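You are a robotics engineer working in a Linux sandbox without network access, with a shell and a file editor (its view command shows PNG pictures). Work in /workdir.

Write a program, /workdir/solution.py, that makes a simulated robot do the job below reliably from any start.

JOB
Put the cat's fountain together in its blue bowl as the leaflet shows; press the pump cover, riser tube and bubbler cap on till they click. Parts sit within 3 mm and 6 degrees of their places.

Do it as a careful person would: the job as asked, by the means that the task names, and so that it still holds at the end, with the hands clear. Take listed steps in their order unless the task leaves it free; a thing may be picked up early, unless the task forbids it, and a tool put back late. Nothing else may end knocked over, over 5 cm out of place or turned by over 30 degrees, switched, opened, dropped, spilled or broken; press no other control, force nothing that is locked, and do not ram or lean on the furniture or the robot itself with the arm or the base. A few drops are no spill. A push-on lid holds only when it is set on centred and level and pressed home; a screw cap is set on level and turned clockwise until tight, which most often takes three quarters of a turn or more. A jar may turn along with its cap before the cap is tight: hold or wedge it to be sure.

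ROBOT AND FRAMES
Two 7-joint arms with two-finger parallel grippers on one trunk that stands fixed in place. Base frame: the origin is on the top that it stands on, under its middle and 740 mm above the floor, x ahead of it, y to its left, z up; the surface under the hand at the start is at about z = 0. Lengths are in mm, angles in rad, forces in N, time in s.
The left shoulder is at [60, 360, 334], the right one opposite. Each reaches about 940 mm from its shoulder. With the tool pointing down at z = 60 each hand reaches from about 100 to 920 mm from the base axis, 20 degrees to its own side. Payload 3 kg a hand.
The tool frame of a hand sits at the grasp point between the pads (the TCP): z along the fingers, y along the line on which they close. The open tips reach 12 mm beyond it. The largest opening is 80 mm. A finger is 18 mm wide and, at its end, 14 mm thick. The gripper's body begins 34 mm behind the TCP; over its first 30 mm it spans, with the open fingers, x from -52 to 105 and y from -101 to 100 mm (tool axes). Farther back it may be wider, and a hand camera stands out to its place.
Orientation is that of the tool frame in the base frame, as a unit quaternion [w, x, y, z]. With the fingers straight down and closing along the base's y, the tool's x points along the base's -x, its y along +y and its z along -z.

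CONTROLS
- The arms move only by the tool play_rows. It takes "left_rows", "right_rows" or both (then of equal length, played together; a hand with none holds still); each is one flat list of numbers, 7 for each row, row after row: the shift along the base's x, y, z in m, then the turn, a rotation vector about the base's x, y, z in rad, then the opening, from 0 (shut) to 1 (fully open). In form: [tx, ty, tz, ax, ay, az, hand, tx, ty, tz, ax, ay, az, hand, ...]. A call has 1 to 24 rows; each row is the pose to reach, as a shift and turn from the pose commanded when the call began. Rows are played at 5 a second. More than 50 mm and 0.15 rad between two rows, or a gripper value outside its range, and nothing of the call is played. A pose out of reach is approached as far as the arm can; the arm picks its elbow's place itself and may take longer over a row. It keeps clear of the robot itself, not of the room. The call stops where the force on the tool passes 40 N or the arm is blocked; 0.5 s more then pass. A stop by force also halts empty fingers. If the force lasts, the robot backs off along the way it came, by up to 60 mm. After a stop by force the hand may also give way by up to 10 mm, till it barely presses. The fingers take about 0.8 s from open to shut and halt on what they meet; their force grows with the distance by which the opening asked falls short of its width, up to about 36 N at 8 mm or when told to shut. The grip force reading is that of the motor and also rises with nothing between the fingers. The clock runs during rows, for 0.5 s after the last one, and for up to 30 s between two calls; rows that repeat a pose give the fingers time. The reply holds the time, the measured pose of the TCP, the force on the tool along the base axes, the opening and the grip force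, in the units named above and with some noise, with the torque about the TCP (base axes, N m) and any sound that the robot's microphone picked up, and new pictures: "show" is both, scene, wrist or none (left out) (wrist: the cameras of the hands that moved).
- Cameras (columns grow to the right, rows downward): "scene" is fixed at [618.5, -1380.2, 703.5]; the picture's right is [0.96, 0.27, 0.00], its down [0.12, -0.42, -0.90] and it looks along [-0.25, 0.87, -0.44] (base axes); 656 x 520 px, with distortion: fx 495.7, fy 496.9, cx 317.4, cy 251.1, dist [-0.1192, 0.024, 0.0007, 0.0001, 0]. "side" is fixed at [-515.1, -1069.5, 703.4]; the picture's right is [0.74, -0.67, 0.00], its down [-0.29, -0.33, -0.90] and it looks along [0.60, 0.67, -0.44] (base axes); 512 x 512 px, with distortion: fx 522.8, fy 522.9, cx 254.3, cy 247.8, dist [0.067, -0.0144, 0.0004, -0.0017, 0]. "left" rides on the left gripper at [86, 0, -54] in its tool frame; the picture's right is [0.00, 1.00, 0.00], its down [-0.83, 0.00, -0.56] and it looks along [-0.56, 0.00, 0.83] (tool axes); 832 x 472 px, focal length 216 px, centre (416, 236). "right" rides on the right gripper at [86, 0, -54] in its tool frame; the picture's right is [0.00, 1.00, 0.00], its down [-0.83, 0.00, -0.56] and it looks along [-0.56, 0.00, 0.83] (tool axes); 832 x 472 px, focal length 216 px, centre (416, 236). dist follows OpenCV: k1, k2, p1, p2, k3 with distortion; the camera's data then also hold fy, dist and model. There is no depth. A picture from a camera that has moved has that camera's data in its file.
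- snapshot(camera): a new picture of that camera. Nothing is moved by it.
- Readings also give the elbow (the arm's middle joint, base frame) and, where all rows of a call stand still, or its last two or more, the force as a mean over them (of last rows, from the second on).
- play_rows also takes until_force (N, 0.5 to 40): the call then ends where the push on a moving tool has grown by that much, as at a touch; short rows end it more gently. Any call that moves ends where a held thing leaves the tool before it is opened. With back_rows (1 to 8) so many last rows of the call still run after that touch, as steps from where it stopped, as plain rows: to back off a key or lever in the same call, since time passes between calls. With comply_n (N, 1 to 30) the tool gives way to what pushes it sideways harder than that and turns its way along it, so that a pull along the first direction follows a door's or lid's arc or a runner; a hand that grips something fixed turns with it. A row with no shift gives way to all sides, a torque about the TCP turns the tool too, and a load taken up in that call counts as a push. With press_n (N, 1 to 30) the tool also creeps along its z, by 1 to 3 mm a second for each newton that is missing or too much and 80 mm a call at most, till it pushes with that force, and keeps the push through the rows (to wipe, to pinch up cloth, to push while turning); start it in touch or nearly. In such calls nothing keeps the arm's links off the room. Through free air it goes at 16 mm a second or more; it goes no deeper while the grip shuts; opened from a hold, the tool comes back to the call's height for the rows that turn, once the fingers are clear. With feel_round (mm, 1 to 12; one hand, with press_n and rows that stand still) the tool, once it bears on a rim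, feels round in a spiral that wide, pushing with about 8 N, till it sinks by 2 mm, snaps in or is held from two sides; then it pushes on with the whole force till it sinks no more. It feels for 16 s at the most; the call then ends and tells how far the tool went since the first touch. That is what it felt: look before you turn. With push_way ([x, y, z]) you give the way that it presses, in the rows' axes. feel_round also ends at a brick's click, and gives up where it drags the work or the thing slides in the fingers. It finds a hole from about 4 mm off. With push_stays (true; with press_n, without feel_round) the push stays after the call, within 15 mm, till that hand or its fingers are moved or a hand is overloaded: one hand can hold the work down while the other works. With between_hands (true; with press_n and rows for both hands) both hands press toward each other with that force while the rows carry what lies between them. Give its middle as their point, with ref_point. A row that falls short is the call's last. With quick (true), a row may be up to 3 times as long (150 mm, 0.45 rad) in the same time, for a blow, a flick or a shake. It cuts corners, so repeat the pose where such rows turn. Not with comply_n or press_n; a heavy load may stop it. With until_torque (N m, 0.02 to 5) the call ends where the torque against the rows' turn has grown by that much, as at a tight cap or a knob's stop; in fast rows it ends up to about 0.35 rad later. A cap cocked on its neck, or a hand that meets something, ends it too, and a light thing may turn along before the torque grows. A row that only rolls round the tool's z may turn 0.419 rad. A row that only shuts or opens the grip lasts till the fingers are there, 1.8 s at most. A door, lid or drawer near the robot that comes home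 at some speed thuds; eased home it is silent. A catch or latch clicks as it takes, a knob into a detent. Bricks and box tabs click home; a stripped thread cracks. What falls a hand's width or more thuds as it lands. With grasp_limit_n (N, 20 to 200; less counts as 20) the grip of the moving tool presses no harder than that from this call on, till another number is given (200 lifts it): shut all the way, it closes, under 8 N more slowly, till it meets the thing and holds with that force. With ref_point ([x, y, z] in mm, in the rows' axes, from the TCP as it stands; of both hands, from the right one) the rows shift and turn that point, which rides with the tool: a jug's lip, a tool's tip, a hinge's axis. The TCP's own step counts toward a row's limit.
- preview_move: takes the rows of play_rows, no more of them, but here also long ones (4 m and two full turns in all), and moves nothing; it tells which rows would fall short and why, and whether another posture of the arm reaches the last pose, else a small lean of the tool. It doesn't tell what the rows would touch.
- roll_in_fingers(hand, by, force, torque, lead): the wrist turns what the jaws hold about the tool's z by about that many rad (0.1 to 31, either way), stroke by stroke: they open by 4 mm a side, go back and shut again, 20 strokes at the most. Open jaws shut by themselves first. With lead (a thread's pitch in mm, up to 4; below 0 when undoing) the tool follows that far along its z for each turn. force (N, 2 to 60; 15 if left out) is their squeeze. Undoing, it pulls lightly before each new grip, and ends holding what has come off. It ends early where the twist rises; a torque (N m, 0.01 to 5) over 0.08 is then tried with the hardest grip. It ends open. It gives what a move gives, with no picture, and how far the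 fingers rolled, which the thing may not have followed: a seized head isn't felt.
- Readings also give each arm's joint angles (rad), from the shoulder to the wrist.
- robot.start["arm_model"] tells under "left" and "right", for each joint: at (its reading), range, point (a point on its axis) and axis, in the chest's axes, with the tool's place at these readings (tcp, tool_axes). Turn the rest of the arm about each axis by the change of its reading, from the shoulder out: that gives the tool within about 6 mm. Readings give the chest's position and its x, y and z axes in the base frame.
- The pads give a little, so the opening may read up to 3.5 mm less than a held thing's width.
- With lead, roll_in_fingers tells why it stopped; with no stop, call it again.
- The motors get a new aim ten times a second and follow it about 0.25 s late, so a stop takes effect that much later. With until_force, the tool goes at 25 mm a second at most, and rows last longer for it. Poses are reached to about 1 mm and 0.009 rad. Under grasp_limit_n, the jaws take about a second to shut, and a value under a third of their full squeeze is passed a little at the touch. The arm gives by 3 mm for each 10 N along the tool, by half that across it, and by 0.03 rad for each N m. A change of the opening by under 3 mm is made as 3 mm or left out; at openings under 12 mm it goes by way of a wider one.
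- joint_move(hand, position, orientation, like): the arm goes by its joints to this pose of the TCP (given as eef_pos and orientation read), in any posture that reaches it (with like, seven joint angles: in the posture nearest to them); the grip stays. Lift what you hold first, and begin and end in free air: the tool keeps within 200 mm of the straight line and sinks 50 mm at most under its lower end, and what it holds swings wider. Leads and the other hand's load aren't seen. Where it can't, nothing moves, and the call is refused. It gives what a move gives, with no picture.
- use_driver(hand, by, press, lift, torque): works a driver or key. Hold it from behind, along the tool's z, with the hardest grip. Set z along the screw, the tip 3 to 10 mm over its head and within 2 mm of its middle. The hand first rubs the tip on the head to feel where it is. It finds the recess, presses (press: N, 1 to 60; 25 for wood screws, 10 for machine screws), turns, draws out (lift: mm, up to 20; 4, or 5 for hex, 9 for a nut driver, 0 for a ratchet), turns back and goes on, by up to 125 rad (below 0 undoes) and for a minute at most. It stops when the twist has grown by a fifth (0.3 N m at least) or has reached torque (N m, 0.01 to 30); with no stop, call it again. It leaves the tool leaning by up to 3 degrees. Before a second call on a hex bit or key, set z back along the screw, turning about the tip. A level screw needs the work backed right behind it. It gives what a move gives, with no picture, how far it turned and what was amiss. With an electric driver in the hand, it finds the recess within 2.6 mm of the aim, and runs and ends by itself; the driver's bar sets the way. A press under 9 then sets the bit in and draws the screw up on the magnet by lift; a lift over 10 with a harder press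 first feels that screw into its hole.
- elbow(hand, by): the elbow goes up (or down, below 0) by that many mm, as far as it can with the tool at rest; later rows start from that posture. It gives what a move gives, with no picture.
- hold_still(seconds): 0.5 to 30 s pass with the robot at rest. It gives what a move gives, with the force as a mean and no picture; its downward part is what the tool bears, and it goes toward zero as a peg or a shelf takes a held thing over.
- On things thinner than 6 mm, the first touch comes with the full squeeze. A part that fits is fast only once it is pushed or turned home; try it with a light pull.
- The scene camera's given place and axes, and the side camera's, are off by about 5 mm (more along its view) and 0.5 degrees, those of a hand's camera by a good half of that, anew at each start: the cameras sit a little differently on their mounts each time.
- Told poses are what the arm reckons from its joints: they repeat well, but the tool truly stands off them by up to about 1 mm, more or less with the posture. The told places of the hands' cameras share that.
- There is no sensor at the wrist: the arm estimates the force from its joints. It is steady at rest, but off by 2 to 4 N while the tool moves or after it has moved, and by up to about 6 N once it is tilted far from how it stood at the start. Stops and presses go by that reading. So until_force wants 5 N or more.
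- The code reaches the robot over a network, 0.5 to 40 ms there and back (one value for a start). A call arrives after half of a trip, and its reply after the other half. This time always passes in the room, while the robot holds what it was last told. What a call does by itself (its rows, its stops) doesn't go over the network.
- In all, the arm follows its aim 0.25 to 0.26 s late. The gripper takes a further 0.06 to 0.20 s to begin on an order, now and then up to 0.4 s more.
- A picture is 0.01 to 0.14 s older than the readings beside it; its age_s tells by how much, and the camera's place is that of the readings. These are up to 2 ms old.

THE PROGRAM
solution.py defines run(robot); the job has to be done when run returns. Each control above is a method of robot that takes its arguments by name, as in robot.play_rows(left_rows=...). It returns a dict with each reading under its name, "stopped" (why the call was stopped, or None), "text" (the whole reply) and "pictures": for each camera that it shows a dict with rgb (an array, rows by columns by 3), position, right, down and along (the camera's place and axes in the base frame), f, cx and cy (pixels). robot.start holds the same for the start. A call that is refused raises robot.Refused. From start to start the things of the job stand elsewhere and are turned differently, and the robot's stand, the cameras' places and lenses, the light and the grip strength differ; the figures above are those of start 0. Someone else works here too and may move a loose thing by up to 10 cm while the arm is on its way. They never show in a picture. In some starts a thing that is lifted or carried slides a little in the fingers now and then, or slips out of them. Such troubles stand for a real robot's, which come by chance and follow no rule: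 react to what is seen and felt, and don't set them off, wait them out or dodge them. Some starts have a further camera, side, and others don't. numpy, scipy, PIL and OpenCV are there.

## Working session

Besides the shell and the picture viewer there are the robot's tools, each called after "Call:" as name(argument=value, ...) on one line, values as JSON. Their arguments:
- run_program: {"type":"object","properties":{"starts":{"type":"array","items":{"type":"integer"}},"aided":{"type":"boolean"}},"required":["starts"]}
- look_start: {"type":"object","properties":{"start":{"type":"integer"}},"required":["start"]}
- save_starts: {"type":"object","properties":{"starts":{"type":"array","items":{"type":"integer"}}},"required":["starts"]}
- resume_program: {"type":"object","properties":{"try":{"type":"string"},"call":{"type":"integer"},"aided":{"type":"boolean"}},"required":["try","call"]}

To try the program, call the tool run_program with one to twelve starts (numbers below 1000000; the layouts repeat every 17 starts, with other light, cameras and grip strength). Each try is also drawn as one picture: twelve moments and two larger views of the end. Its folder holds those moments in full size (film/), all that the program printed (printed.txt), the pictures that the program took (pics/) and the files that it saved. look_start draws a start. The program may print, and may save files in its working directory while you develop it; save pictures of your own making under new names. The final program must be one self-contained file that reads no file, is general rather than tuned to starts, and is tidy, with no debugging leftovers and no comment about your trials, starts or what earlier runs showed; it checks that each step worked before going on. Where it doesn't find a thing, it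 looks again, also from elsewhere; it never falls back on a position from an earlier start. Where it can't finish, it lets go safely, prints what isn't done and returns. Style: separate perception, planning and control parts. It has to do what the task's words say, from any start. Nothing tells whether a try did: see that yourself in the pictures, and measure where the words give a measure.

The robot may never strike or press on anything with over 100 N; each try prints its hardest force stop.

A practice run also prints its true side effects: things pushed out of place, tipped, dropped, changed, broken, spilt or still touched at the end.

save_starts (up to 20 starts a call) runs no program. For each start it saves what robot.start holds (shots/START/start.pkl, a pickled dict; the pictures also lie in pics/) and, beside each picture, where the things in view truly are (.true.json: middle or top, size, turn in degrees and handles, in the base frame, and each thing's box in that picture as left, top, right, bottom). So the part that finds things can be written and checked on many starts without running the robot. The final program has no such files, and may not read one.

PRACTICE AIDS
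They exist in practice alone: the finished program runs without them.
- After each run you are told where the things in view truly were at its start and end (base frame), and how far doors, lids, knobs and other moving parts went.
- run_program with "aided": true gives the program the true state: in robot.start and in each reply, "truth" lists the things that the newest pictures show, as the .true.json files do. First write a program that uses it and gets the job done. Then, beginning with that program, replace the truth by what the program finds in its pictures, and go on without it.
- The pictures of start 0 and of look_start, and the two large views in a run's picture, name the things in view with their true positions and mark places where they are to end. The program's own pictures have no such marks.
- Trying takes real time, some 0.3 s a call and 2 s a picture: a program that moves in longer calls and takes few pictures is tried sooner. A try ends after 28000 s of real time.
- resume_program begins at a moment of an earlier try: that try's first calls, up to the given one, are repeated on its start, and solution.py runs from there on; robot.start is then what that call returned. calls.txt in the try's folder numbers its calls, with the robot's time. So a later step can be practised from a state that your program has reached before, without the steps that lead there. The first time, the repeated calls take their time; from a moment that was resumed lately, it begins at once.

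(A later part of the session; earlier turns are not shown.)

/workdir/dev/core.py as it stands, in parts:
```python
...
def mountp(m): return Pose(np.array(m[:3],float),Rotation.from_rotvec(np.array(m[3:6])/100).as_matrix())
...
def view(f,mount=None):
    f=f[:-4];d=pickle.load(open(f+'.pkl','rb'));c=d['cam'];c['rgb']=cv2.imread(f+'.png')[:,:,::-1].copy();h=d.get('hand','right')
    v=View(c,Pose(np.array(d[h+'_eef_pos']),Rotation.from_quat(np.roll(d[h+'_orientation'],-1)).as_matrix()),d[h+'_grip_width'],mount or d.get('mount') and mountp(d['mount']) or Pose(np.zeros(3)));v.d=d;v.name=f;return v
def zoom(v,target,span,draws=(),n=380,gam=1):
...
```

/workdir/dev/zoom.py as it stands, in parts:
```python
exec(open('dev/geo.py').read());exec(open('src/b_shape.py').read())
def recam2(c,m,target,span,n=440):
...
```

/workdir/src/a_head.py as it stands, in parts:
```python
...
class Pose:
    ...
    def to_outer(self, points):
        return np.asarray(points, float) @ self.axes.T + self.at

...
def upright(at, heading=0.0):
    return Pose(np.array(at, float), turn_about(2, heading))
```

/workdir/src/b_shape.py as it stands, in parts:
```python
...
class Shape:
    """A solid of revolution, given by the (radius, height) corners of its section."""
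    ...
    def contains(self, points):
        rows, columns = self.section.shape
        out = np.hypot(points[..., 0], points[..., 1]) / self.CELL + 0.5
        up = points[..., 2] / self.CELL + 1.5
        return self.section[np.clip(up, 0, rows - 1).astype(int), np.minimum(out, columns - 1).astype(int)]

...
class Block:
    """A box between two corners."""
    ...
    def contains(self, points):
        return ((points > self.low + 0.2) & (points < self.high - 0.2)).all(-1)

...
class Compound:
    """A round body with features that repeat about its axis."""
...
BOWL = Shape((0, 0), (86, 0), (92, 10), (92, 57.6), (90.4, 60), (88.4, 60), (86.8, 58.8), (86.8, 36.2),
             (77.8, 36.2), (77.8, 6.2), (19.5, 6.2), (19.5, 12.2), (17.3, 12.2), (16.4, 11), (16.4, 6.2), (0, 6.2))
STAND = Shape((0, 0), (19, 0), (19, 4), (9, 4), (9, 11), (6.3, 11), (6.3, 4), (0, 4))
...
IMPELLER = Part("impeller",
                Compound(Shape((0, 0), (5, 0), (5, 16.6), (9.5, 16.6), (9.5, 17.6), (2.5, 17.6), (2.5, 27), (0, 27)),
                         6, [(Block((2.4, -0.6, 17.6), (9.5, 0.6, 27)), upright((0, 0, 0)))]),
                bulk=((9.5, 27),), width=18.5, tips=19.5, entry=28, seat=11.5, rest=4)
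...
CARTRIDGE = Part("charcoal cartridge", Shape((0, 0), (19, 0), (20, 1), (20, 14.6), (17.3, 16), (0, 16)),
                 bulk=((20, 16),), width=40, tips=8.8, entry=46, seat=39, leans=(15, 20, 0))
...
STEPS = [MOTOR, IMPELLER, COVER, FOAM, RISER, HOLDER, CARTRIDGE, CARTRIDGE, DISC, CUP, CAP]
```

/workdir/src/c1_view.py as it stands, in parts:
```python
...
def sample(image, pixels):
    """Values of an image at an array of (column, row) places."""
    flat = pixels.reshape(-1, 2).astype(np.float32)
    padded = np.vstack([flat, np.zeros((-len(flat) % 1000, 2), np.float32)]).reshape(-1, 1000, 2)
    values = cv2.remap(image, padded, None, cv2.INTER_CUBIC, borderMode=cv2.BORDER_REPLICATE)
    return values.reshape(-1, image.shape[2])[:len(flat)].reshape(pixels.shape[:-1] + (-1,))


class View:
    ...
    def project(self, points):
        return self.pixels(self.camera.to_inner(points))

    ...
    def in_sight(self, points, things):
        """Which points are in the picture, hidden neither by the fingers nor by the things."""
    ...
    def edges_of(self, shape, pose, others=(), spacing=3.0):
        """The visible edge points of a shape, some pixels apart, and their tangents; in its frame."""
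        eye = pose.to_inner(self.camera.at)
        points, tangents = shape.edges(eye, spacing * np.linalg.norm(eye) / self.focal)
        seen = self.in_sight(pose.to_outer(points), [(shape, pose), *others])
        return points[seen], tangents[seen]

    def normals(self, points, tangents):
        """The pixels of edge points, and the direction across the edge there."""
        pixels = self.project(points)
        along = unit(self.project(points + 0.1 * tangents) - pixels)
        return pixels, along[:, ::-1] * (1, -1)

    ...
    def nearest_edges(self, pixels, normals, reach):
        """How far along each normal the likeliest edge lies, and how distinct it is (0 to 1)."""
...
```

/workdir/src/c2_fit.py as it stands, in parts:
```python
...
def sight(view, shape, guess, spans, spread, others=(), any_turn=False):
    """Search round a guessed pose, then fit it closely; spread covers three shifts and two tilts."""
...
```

View /workdir/pics/a.png

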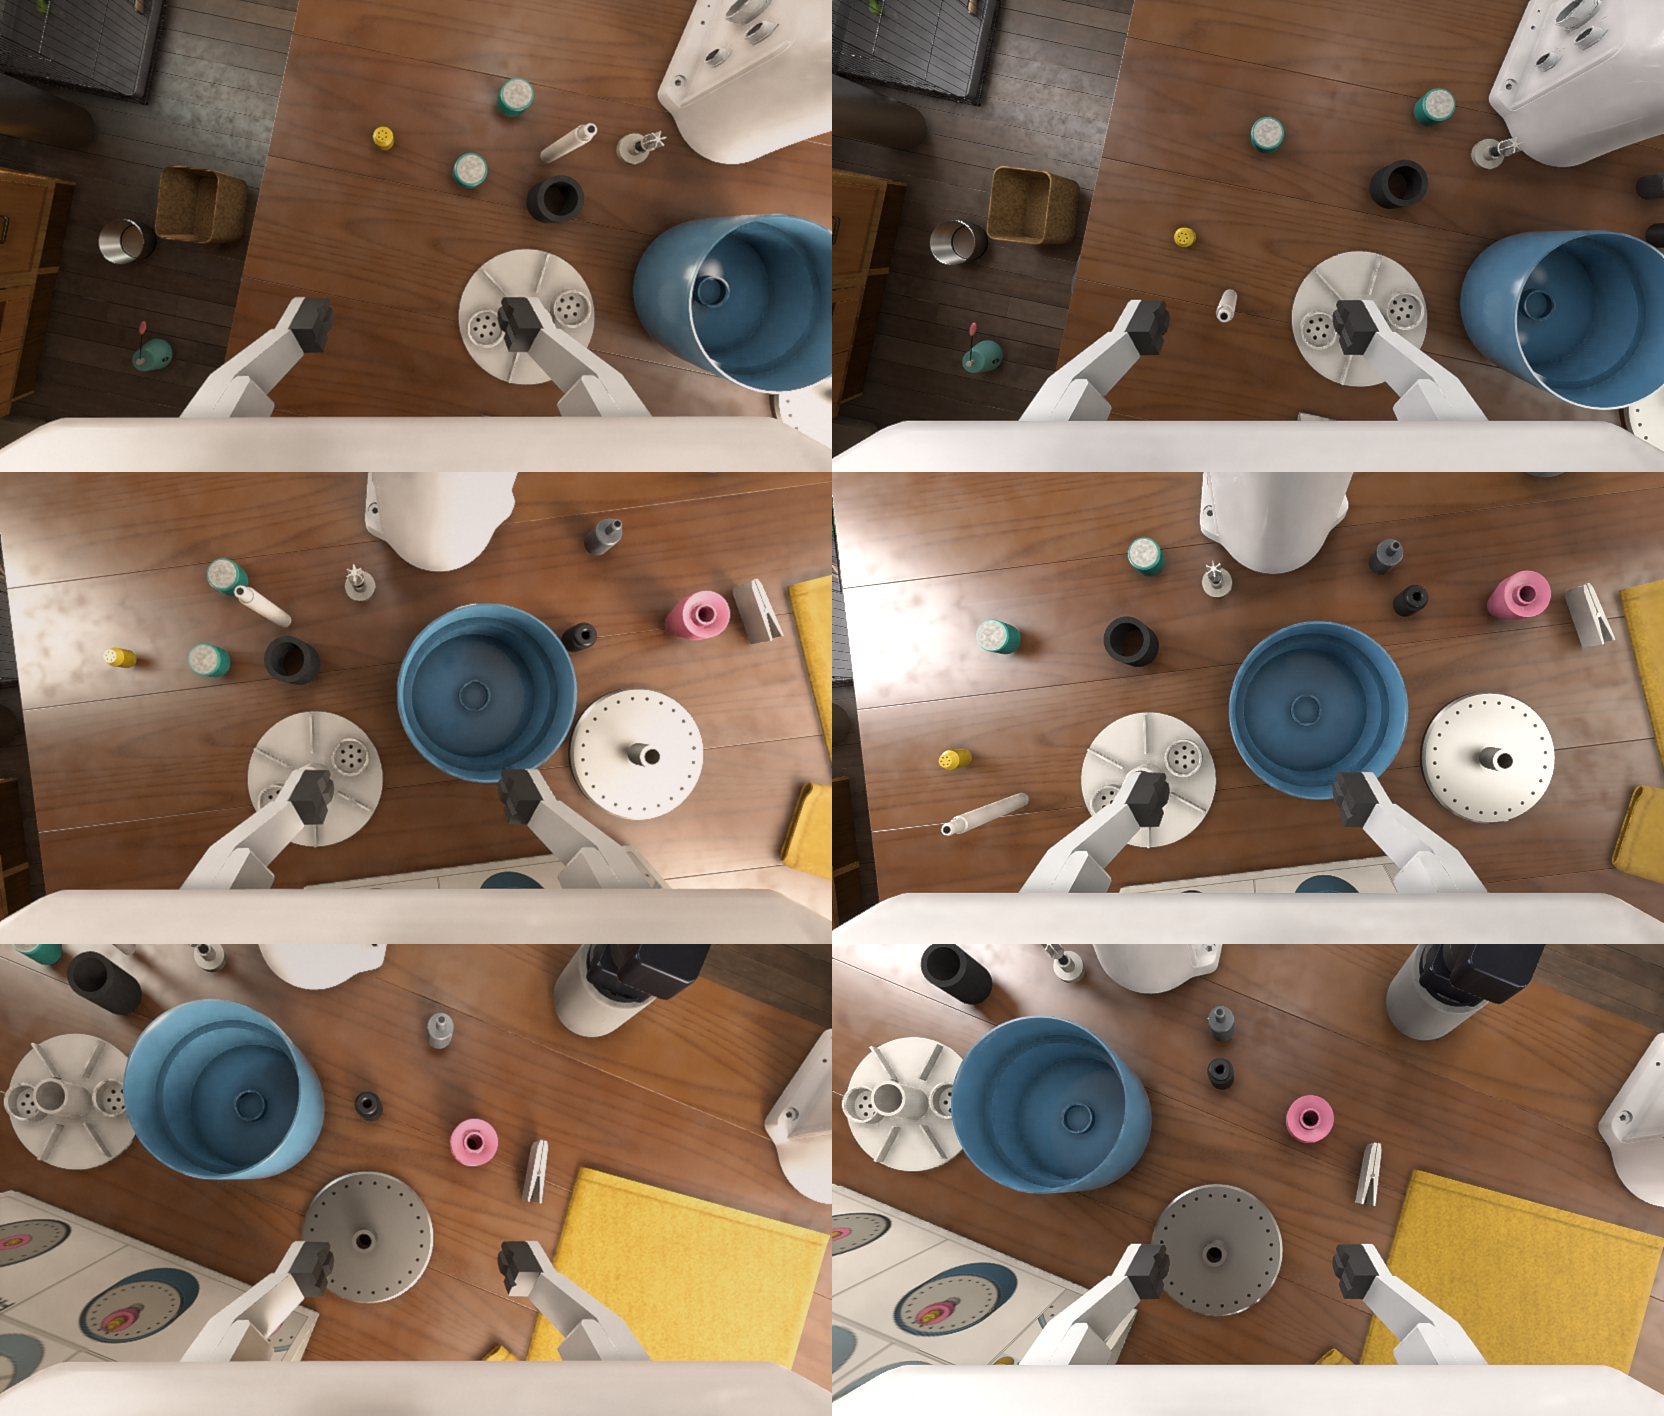

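```bash
cd /workdir && cat > dev/sv.py <<'E'
exec(open('dev/core.py').read())
PN={p.name:p for p in STEPS};PN['c1']=PN['c2']=CARTRIDGE
def load(d,pat='survey'):
    m,b,T=pickle.load(open(d+'/state.pkl','rb'));V=[view(f,mountp(m)) for f in sorted(glob.glob(f'{d}/s*{pat}.png'))]
    at={n:np.r_[t['centre'][:2],t['foot_top_z'][0]] for n,t in T.items()}
    return V,at
DS=sorted(glob.glob('runs/015_start*'))
E
cat > dev/c1.py <<'E'
exec(open('dev/sv.py').read())
import collections
D=collections.defaultdict(list);rng=np.random.default_rng(0)
for d in DS:
    V,at=load(d)
    for v in V:
        w=np.median(v.rgb[440:465,250:580].reshape(-1,3),0)
        g=np.c_[rng.uniform(120,480,600),rng.uniform(-850,-50,600),np.zeros(600)];g=g[v.in_sight(g,[])]
        tb=sample(v.rgb,v.project(g));t=np.median(tb,0)
        if v is V[2]: print(d[-3:],w,t,np.log(t/w))
        f=lambda c:np.c_[np.log((c[:,0]+8)/(c[:,1]+8)*(t[1]+8)/(t[0]+8)),np.log((c[:,2]+8)/(c[:,1]+8)*(t[1]+8)/(t[2]+8)),np.log((c.mean(1)+8)/(t.mean()+8))]
        far=np.min([np.hypot(*(g-a)[:,:2].T)-(150 if 'bowl' in n else 100 if n in('drinking disc','filter holder') else 55) for n,a in at.items()],0)>0
        D['table'].append(f(tb[far]))
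        for n,a in at.items():
            sh=PN[n].shape if n in PN else BOWL if 'bowl' in n else STAND if 'stand' in n else None
            if sh is None: continue
            P=rng.uniform([-sh.radius,-sh.radius,0],[sh.radius,sh.radius,sh.height],(500,3));P=P[sh.contains(P)]+a
            P=P[v.in_sight(P,[] if sh is BOWL else [(BOWL,upright(at['fountain bowl']))])]
            if len(P)>10: D[n].append(f(sample(v.rgb,v.project(P))))
for n,L in D.items():
    A=np.vstack(L);M=np.array([np.median(l,0) for l in L if len(l)])
    print('%-16s'%n,'pix',*np.percentile(A,[10,50,90],0).T,' view-median range',*np.percentile(M,[0,100],0).T)
E
python3 dev/c1.py
```

```text
102 [210. 193. 178.] [110.75  82.92  64.16] [-0.64 -0.84 -1.02]
104 [211. 210. 222.] [114.12  88.9   82.1 ] [-0.61 -0.86 -0.99]
106 [199. 198. 202.] [109.44  81.66  71.77] [-0.6  -0.89 -1.03]
110 [255. 248. 231.] [121.77  88.    71.72] [-0.74 -1.04 -1.17]
111 [225. 217. 210.] [118.94  85.66  76.81] [-0.64 -0.93 -1.01]
113 [255. 255. 251.] [138.46 104.4   90.79] [-0.61 -0.89 -1.02]
114 [215. 210. 204.] [117.48  88.71  75.37] [-0.6  -0.86 -1.  ]
118 [200. 193. 185.] [108.08  79.7   64.91] [-0.62 -0.88 -1.05]
table            pix [-0.12  0.07  0.18] [-0.27 -0.12  0.07] [-0.21  0.01  0.38]  view-median range [0.   0.22] [-0.28 -0.04] [-0.15  0.09]
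fountain bowl    pix [-0.72 -0.59 -0.42] [0.23 0.35 0.45] [-0.42 -0.04  0.39]  view-median range [-0.71 -0.49] [0.22 0.47] [-0.27  0.22]
pump motor       pix [-0.27 -0.18 -0.05] [0.01 0.12 0.22] [-1.3  -0.7  -0.13]  view-median range [-0.48 -0.08] [0.01 0.31] [-1.    0.28]
impeller         pix [-0.26 -0.22 -0.14] [-0.01  0.09  0.19] [-0.61  0.18  0.74]  view-median range [-0.26 -0.1 ] [-0.04  0.23] [-0.78  0.56]
foam sleeve      pix [-0.28 -0.23 -0.11] [0.02 0.13 0.22] [-1.3  -0.65 -0.32]  view-median range [-0.28 -0.06] [0.   0.26] [-0.97 -0.39]
filter holder    pix [-0.26 -0.22 -0.12] [-0.   0.1  0.2] [0.29 0.68 0.88]  view-median range [-0.28 -0.09] [-0.03  0.22] [0.36 0.87]
c1               pix [-0.88 -0.27 -0.23] [0.   0.11 0.19] [-0.14  0.72  0.83]  view-median range [-0.89 -0.2 ] [-0.04  0.22] [-0.33  0.82]
c2               pix [-0.84 -0.27 -0.23] [0.01 0.11 0.19] [0.08 0.72 0.84]  view-median range [-0.9 -0.2] [-0.01  0.21] [-0.14  0.84]
spout cup        pix [0.11 0.28 0.41] [0.2  0.29 0.4 ] [-0.34  0.51  0.7 ]  view-median range [0.15 0.39] [0.15 0.42] [-0.4   0.69]
riser tube       pix [-0.25 -0.21 -0.16] [0.   0.1  0.17] [0.26 0.64 0.89]  view-median range [-0.26 -0.1 ] [-0.02  0.21] [0.33 0.83]
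bubbler cap      pix [-0.18 -0.12 -0.05] [nan nan nan] [0.07 0.5  0.69]  view-median range [-0.28 -0.06] [nan nan] [0.15 0.99]
impeller stand   pix [-0.25 -0.22 -0.13] [-0.01  0.08  0.16] [-0.09  0.42  0.69]  view-median range [-0.26 -0.09] [-0.03  0.19] [0.23 0.69]
drinking disc    pix [-0.27 -0.15 -0.07] [-0.03  0.07  0.16] [-0.05  0.21  0.95]  view-median range [-0.3  -0.06] [-0.05  0.26] [-0.01  1.02]
pump cover       pix [-0.28 -0.21 -0.12] [0.05 0.14 0.24] [-0.45  0.16  0.45]  view-median range [-0.29 -0.13] [0.03 0.27] [-0.62  0.45]/workdir/dev/c1.py:11: RuntimeWarning: invalid value encountered in log
  f=lambda c:np.c_[np.log((c[:,0]+8)/(c[:,1]+8)*(t[1]+8)/(t[0]+8)),np.log((c[:,2]+8)/(c[:,1]+8)*(t[1]+8)/(t[2]+8)),np.log((c.mean(1)+8)/(t.mean()+8))]
```

```bash
cd /workdir && cat > dev/i1.py <<'E'
exec(open('dev/sv.py').read())
m8=mountp([-.35,.47,3.62,.12,-.14,.07]);m12=mountp([-0.5,0.4,3.8,0,0,-.1])
V=[view(f,m8) for f in sorted(glob.glob('runs/008*/s*impeller.png'))]+[view(f,m12) for f in sorted(glob.glob('runs/012*/s*impeller.png'))]
ims=[]
for v in V:
    t=[t for t in v.d['truth'] if t['name']=='impeller'];
    if not t: continue
    t=t[0];at=np.r_[t['centre'][:2],t['foot_top_z'][0]];print(v.name,t['centre'],t['foot_top_z'],t['size'],v.opening)
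    ims.append(zoom(v,at+[0,0,13],50,n=400))
put(ims[:8],4)
E
python3 dev/i1.py
```

```text
runs/008_start6/s029_impeller [167.0, -494.0, 18.0] [4.0, 31.0] [19.0, 19.0, 27.0] 79.9
runs/008_start6/s033_impeller [167.0, -494.0, 18.0] [4.0, 31.0] [19.0, 19.0, 27.0] 79.9
runs/008_start6/s037_impeller [167.0, -494.0, 18.0] [4.0, 31.0] [19.0, 19.0, 27.0] 79.9
runs/012_start6/s039_pre_impeller [167.0, -494.0, 18.0] [4.0, 31.0] [19.0, 19.0, 27.0] 39.8
runs/012_start6/s043_grip_impeller [167.0, -494.0, 18.0] [4.0, 31.0] [19.0, 19.0, 27.0] 18.0
runs/012_start6/s047_over_impeller [309.0, -349.0, 80.0] [66.0, 93.0] [19.0, 19.0, 27.0] 17.8
runs/012_start6/s049_over_impeller [312.0, -348.0, 51.0] [38.0, 65.0] [19.0, 19.0, 27.0] 17.8
runs/012_start6/s052_home_impeller [312.0, -348.0, 25.0] [11.0, 38.0] [19.0, 19.0, 27.0] 17.8
runs/012_start6/s055_after_impeller [312.0, -348.0, 25.0] [11.0, 38.0] [19.0, 19.0, 27.0] 26.9
```

View /workdir/pics/a.png

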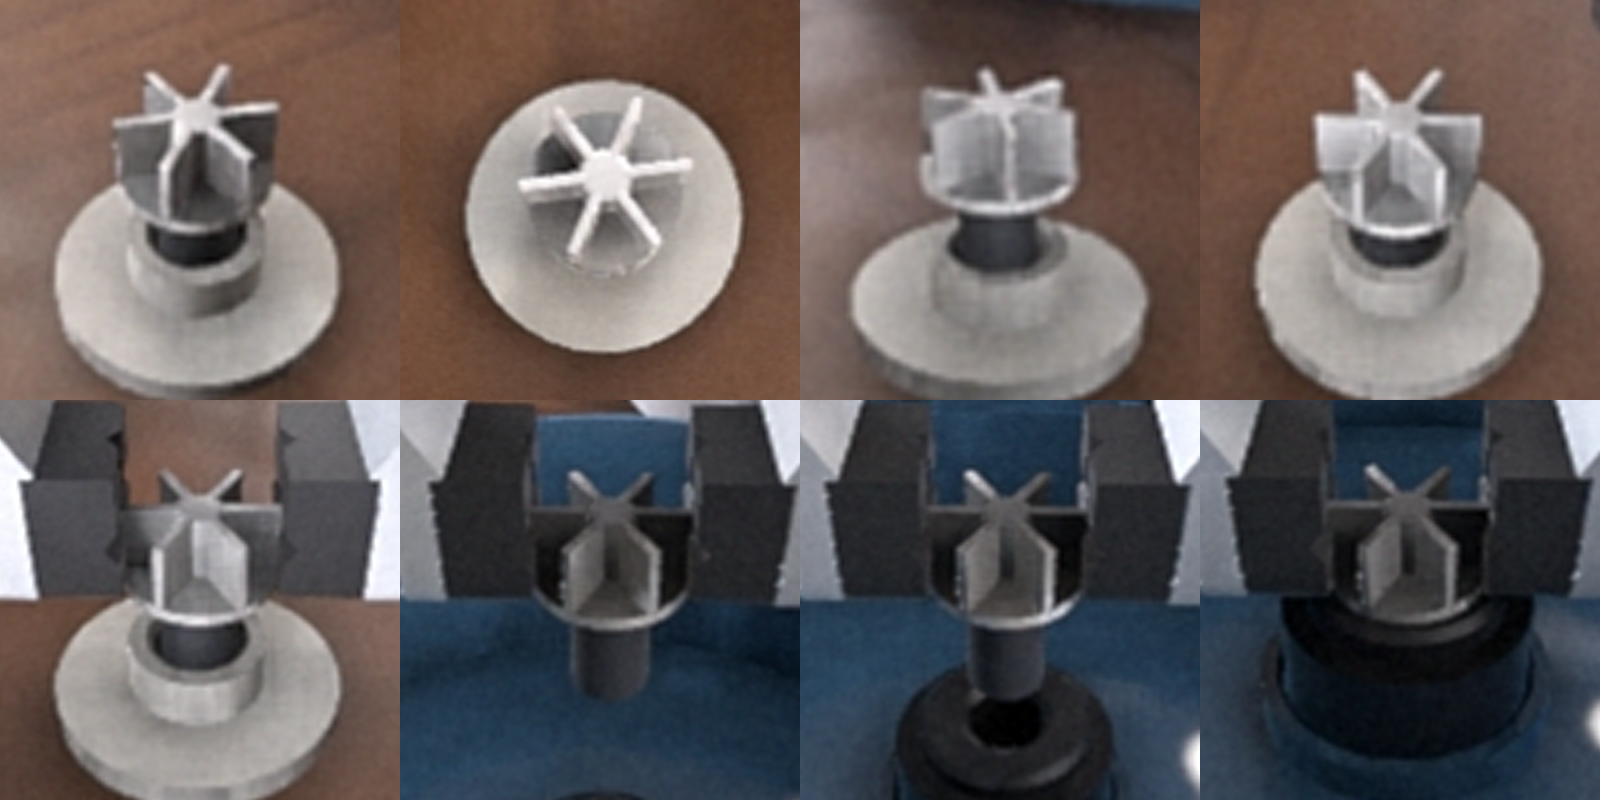

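```bash
cd /workdir && cat > dev/i2.py <<'E'
exec(open('dev/i1.py').read().split('ims=[]')[0])
def mk(p):
    sr,dr,z0,z1,vr,vt,top,hr=p
    return Compound(Shape((0,0),(sr,0),(sr,z0),(dr,z0),(dr,z1),(hr,z1),(hr,top),(0,top)),6,[(Block((hr-.1,-vt,z1),(vr,vt,top)),upright((0,0,0)))])
p=np.array([5,9.5,16.6,17.6,9.5,.6,27,2.5]);D=[]
for v in V[:7]:
    t=[t for t in v.d['truth'] if t['name']=='impeller'][0];at=np.r_[t['centre'][:2],t['foot_top_z'][0]]
    o=[(STAND,upright((167,-494,0)))]
    if at[2]<5:
        st=sight(v,STAND,upright((167,-494,0)),(3,3,0),(2,2,.1,0,0),[(mk(p),upright(at))]);o=[(STAND,st.pose)];print('stand',st.pose.at,st.support)
    k=sight(v,mk(p),upright(at),(3,3,0),(2,2,.1,0,0),o,True);D.append([v,k.pose,o])
def resid(p):
    sh=mk(p);tot=[]
    for v,pose,o in D:
        P,T=v.edges_of(sh,pose,o,1.);u,n=v.normals(pose.to_outer(P),T@pose.axes.T);off,w=v.nearest_edges(u,n,2.);tot.append(np.mean(w*np.exp(-(off/.6)**2)))
    return np.mean(tot)
for it in range(4):
    for i in range(8):
        c=[p+np.eye(8)[i]*d for d in np.array([-.6,-.4,-.2,0,.2,.4,.6])*(.5 if i==5 else 1)];c=[x for x in c if x[3]>x[2]+.5 and x[5]>.2];p=max(c,key=resid)
    for d in D: d[1]=sight(d[0],mk(p),d[1],(0,0,0),(1,1,.3,0,0),d[2]).pose
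    print(p,resid(p))
for v,pose,o in D:
    k=sight(v,mk(p),pose,(3,3,3),(3,3,3,1,1),o);print(pose.at,k.pose.at-pose.at,k.support)
E
python3 dev/i2.py
```

```text
stand [ 166.5  -494.24    0.  ] 0.9080144762992859
stand [ 166.48 -494.41    0.02] 0.8411080837249756
stand [ 166.39 -494.63   -0.01] 0.8442555665969849
stand [ 166.82 -493.77   -0.  ] 0.8868711590766907
stand [ 166.66 -493.97   -0.03] 0.861250102519989
[ 5.   9.5 16.6 18.2  9.5  0.6 27.   2.5] 0.5461757318280861
[ 5.   9.3 16.6 18.2  9.5  0.6 26.8  2.7] 0.6104290996918922
[ 5.   9.3 16.6 18.2  9.5  0.6 26.8  2.7] 0.6105629147961417
[ 5.   9.3 16.6 18.2  9.5  0.6 26.8  2.7] 0.6110207721709663
[ 166.38 -494.17    3.99] [0.13 0.02 0.14] 0.7982880473136902
[ 166.41 -494.4     4.14] [0.14 0.16 0.86] 0.7252671718597412
[ 166.5 -494.2    4. ] [ 0.01 -0.11  0.06] 0.7240312695503235
[ 166.78 -493.54    3.81] [-0.06  0.57 -0.64] 0.7580758333206177
[ 166.86 -493.08    3.37] [-0.1   0.71 -0.49] 0.763788640499115
[ 308.99 -347.65   65.82] [-0.04 -0.02  0.05] 0.8005725145339966
[ 311.57 -347.34   37.57] [-0.26 -0.02 -0.14] 0.7605684995651245
```

```bash
cd /workdir && python3 - <<'E'
s=open('src/b_shape.py').read()
s=s.replace("(5, 16.6), (9.5, 16.6), (9.5, 17.6), (2.5, 17.6), (2.5, 27), (0, 27)),","(5, 16.6), (9.3, 16.6), (9.3, 18.2), (2.7, 18.2), (2.7, 26.8), (0, 26.8)),").replace("Block((2.4, -0.6, 17.6), (9.5, 0.6, 27))","Block((2.6, -0.6, 18.2), (9.5, 0.6, 26.8))")
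open('src/b_shape.py','w').write(s)
E
cat > dev/c1.py <<'E'
exec(open('dev/sv.py').read())
import collections
D=collections.defaultdict(list);rng=np.random.default_rng(0)
for d in DS:
    V,at=load(d)
    for v in V:
        rgb=cv2.GaussianBlur(v.rgb,(0,0),.8)+8;lg=np.log(rgb/np.median(rgb[-30:-8,250:-250],axis=(0,1)));tint=np.dstack([lg[...,0]-lg[...,1],lg[...,2]-lg[...,1],lg.mean(-1)])
        g=np.c_[rng.uniform(120,480,600),rng.uniform(-850,-50,600),np.zeros(600)];g=g[v.in_sight(g,[])]
        far=np.min([np.hypot(*(g-a)[:,:2].T)-(170 if 'bowl' in n else 110 if n in('drinking disc','filter holder') else 65) for n,a in at.items()],0)>0
        D['table'].append(sample(tint,v.project(g[far])))
        for n,a in at.items():
            sh=PN[n].shape if n in PN else BOWL if 'bowl' in n else STAND if 'stand' in n else None
            if sh is None: continue
            P=rng.uniform([-sh.radius,-sh.radius,0],[sh.radius,sh.radius,sh.height],(500,3));P=P[sh.contains(P)]+a
            P=P[v.in_sight(P,[] if sh is BOWL else [(BOWL,upright(at['fountain bowl']))])]
            if len(P)>10:
                c=sample(tint,v.project(P))
                if n in('c1','c2'): c=c[c[:,0]<-.2];n='green'
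                D[n].append(c)
for n,L in D.items():
    A=np.vstack(L);M=np.array([np.median(l,0) for l in L if len(l)])
    print('%-16s'%n,'pix',*np.percentile(A,[5,50,95],0).T,' view-median 5-95',*np.percentile(M,[5,95],0).T)
E
python3 dev/c1.py
```

```text
table            pix [0.07 0.32 0.39] [-0.41 -0.29 -0.04] [-1.24 -0.92 -0.27]  view-median 5-95 [0.24 0.36] [-0.36 -0.18] [-1.14 -0.7 ]
fountain bowl    pix [-0.48 -0.39 -0.14] [0.09 0.2  0.27] [-1.46 -0.96 -0.36]  view-median 5-95 [-0.44 -0.28] [0.14 0.24] [-1.17 -0.63]
pump motor       pix [-0.03  0.02  0.21] [-0.14 -0.01  0.04] [-2.34 -1.53 -0.94]  view-median 5-95 [-0.02  0.06] [-0.09  0.02] [-1.87 -1.24]
impeller         pix [0.   0.03 0.07] [-0.13 -0.05 -0.01] [-1.56 -0.67 -0.12]  view-median 5-95 [0.01 0.06] [-0.12 -0.03] [-1.23 -0.39]
foam sleeve      pix [-0.02  0.02  0.13] [-0.11 -0.01  0.03] [-2.4  -1.5  -1.18]  view-median 5-95 [-0.01  0.06] [-0.08  0.01] [-1.84 -1.3 ]
filter holder    pix [-0.    0.01  0.05] [-0.1  -0.03 -0.02] [-0.69 -0.2   0.03]  view-median 5-95 [0.   0.05] [-0.1  -0.02] [-0.35 -0.06]
green            pix [-0.83 -0.48 -0.22] [-0.14 -0.07 -0.04] [-1.48 -0.75 -0.3 ]  view-median 5-95 [-0.74 -0.29] [-0.14 -0.05] [-1.13 -0.52]
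spout cup        pix [0.25 0.47 0.66] [0.07 0.17 0.23] [-1.51 -0.4  -0.08]  view-median 5-95 [0.35 0.59] [0.09 0.2 ] [-1.33 -0.17]
riser tube       pix [0.   0.04 0.12] [-0.13 -0.05 -0.02] [-0.77 -0.27  0.04]  view-median 5-95 [0.02 0.08] [-0.11 -0.03] [-0.5  -0.07]
bubbler cap      pix [0.05 0.14 0.21] [-1.28 -1.   -0.35] [-1.06 -0.55 -0.19]  view-median 5-95 [0.09 0.18] [-1.15 -0.61] [-0.78 -0.33]
impeller stand   pix [0.   0.02 0.06] [-0.13 -0.06 -0.03] [-1.11 -0.46 -0.16]  view-median 5-95 [0.01 0.05] [-0.12 -0.04] [-0.67 -0.27]
drinking disc    pix [-0.03  0.03  0.08] [-0.12 -0.05  0.03] [-1.21 -0.6   0.2 ]  view-median 5-95 [-0.02  0.07] [-0.1   0.02] [-1.04  0.19]
pump cover       pix [-0.05 -0.    0.1 ] [-0.07  0.02  0.05] [-1.45 -0.73 -0.31]  view-median 5-95 [-0.03  0.05] [-0.05  0.04] [-1.15 -0.47]
```

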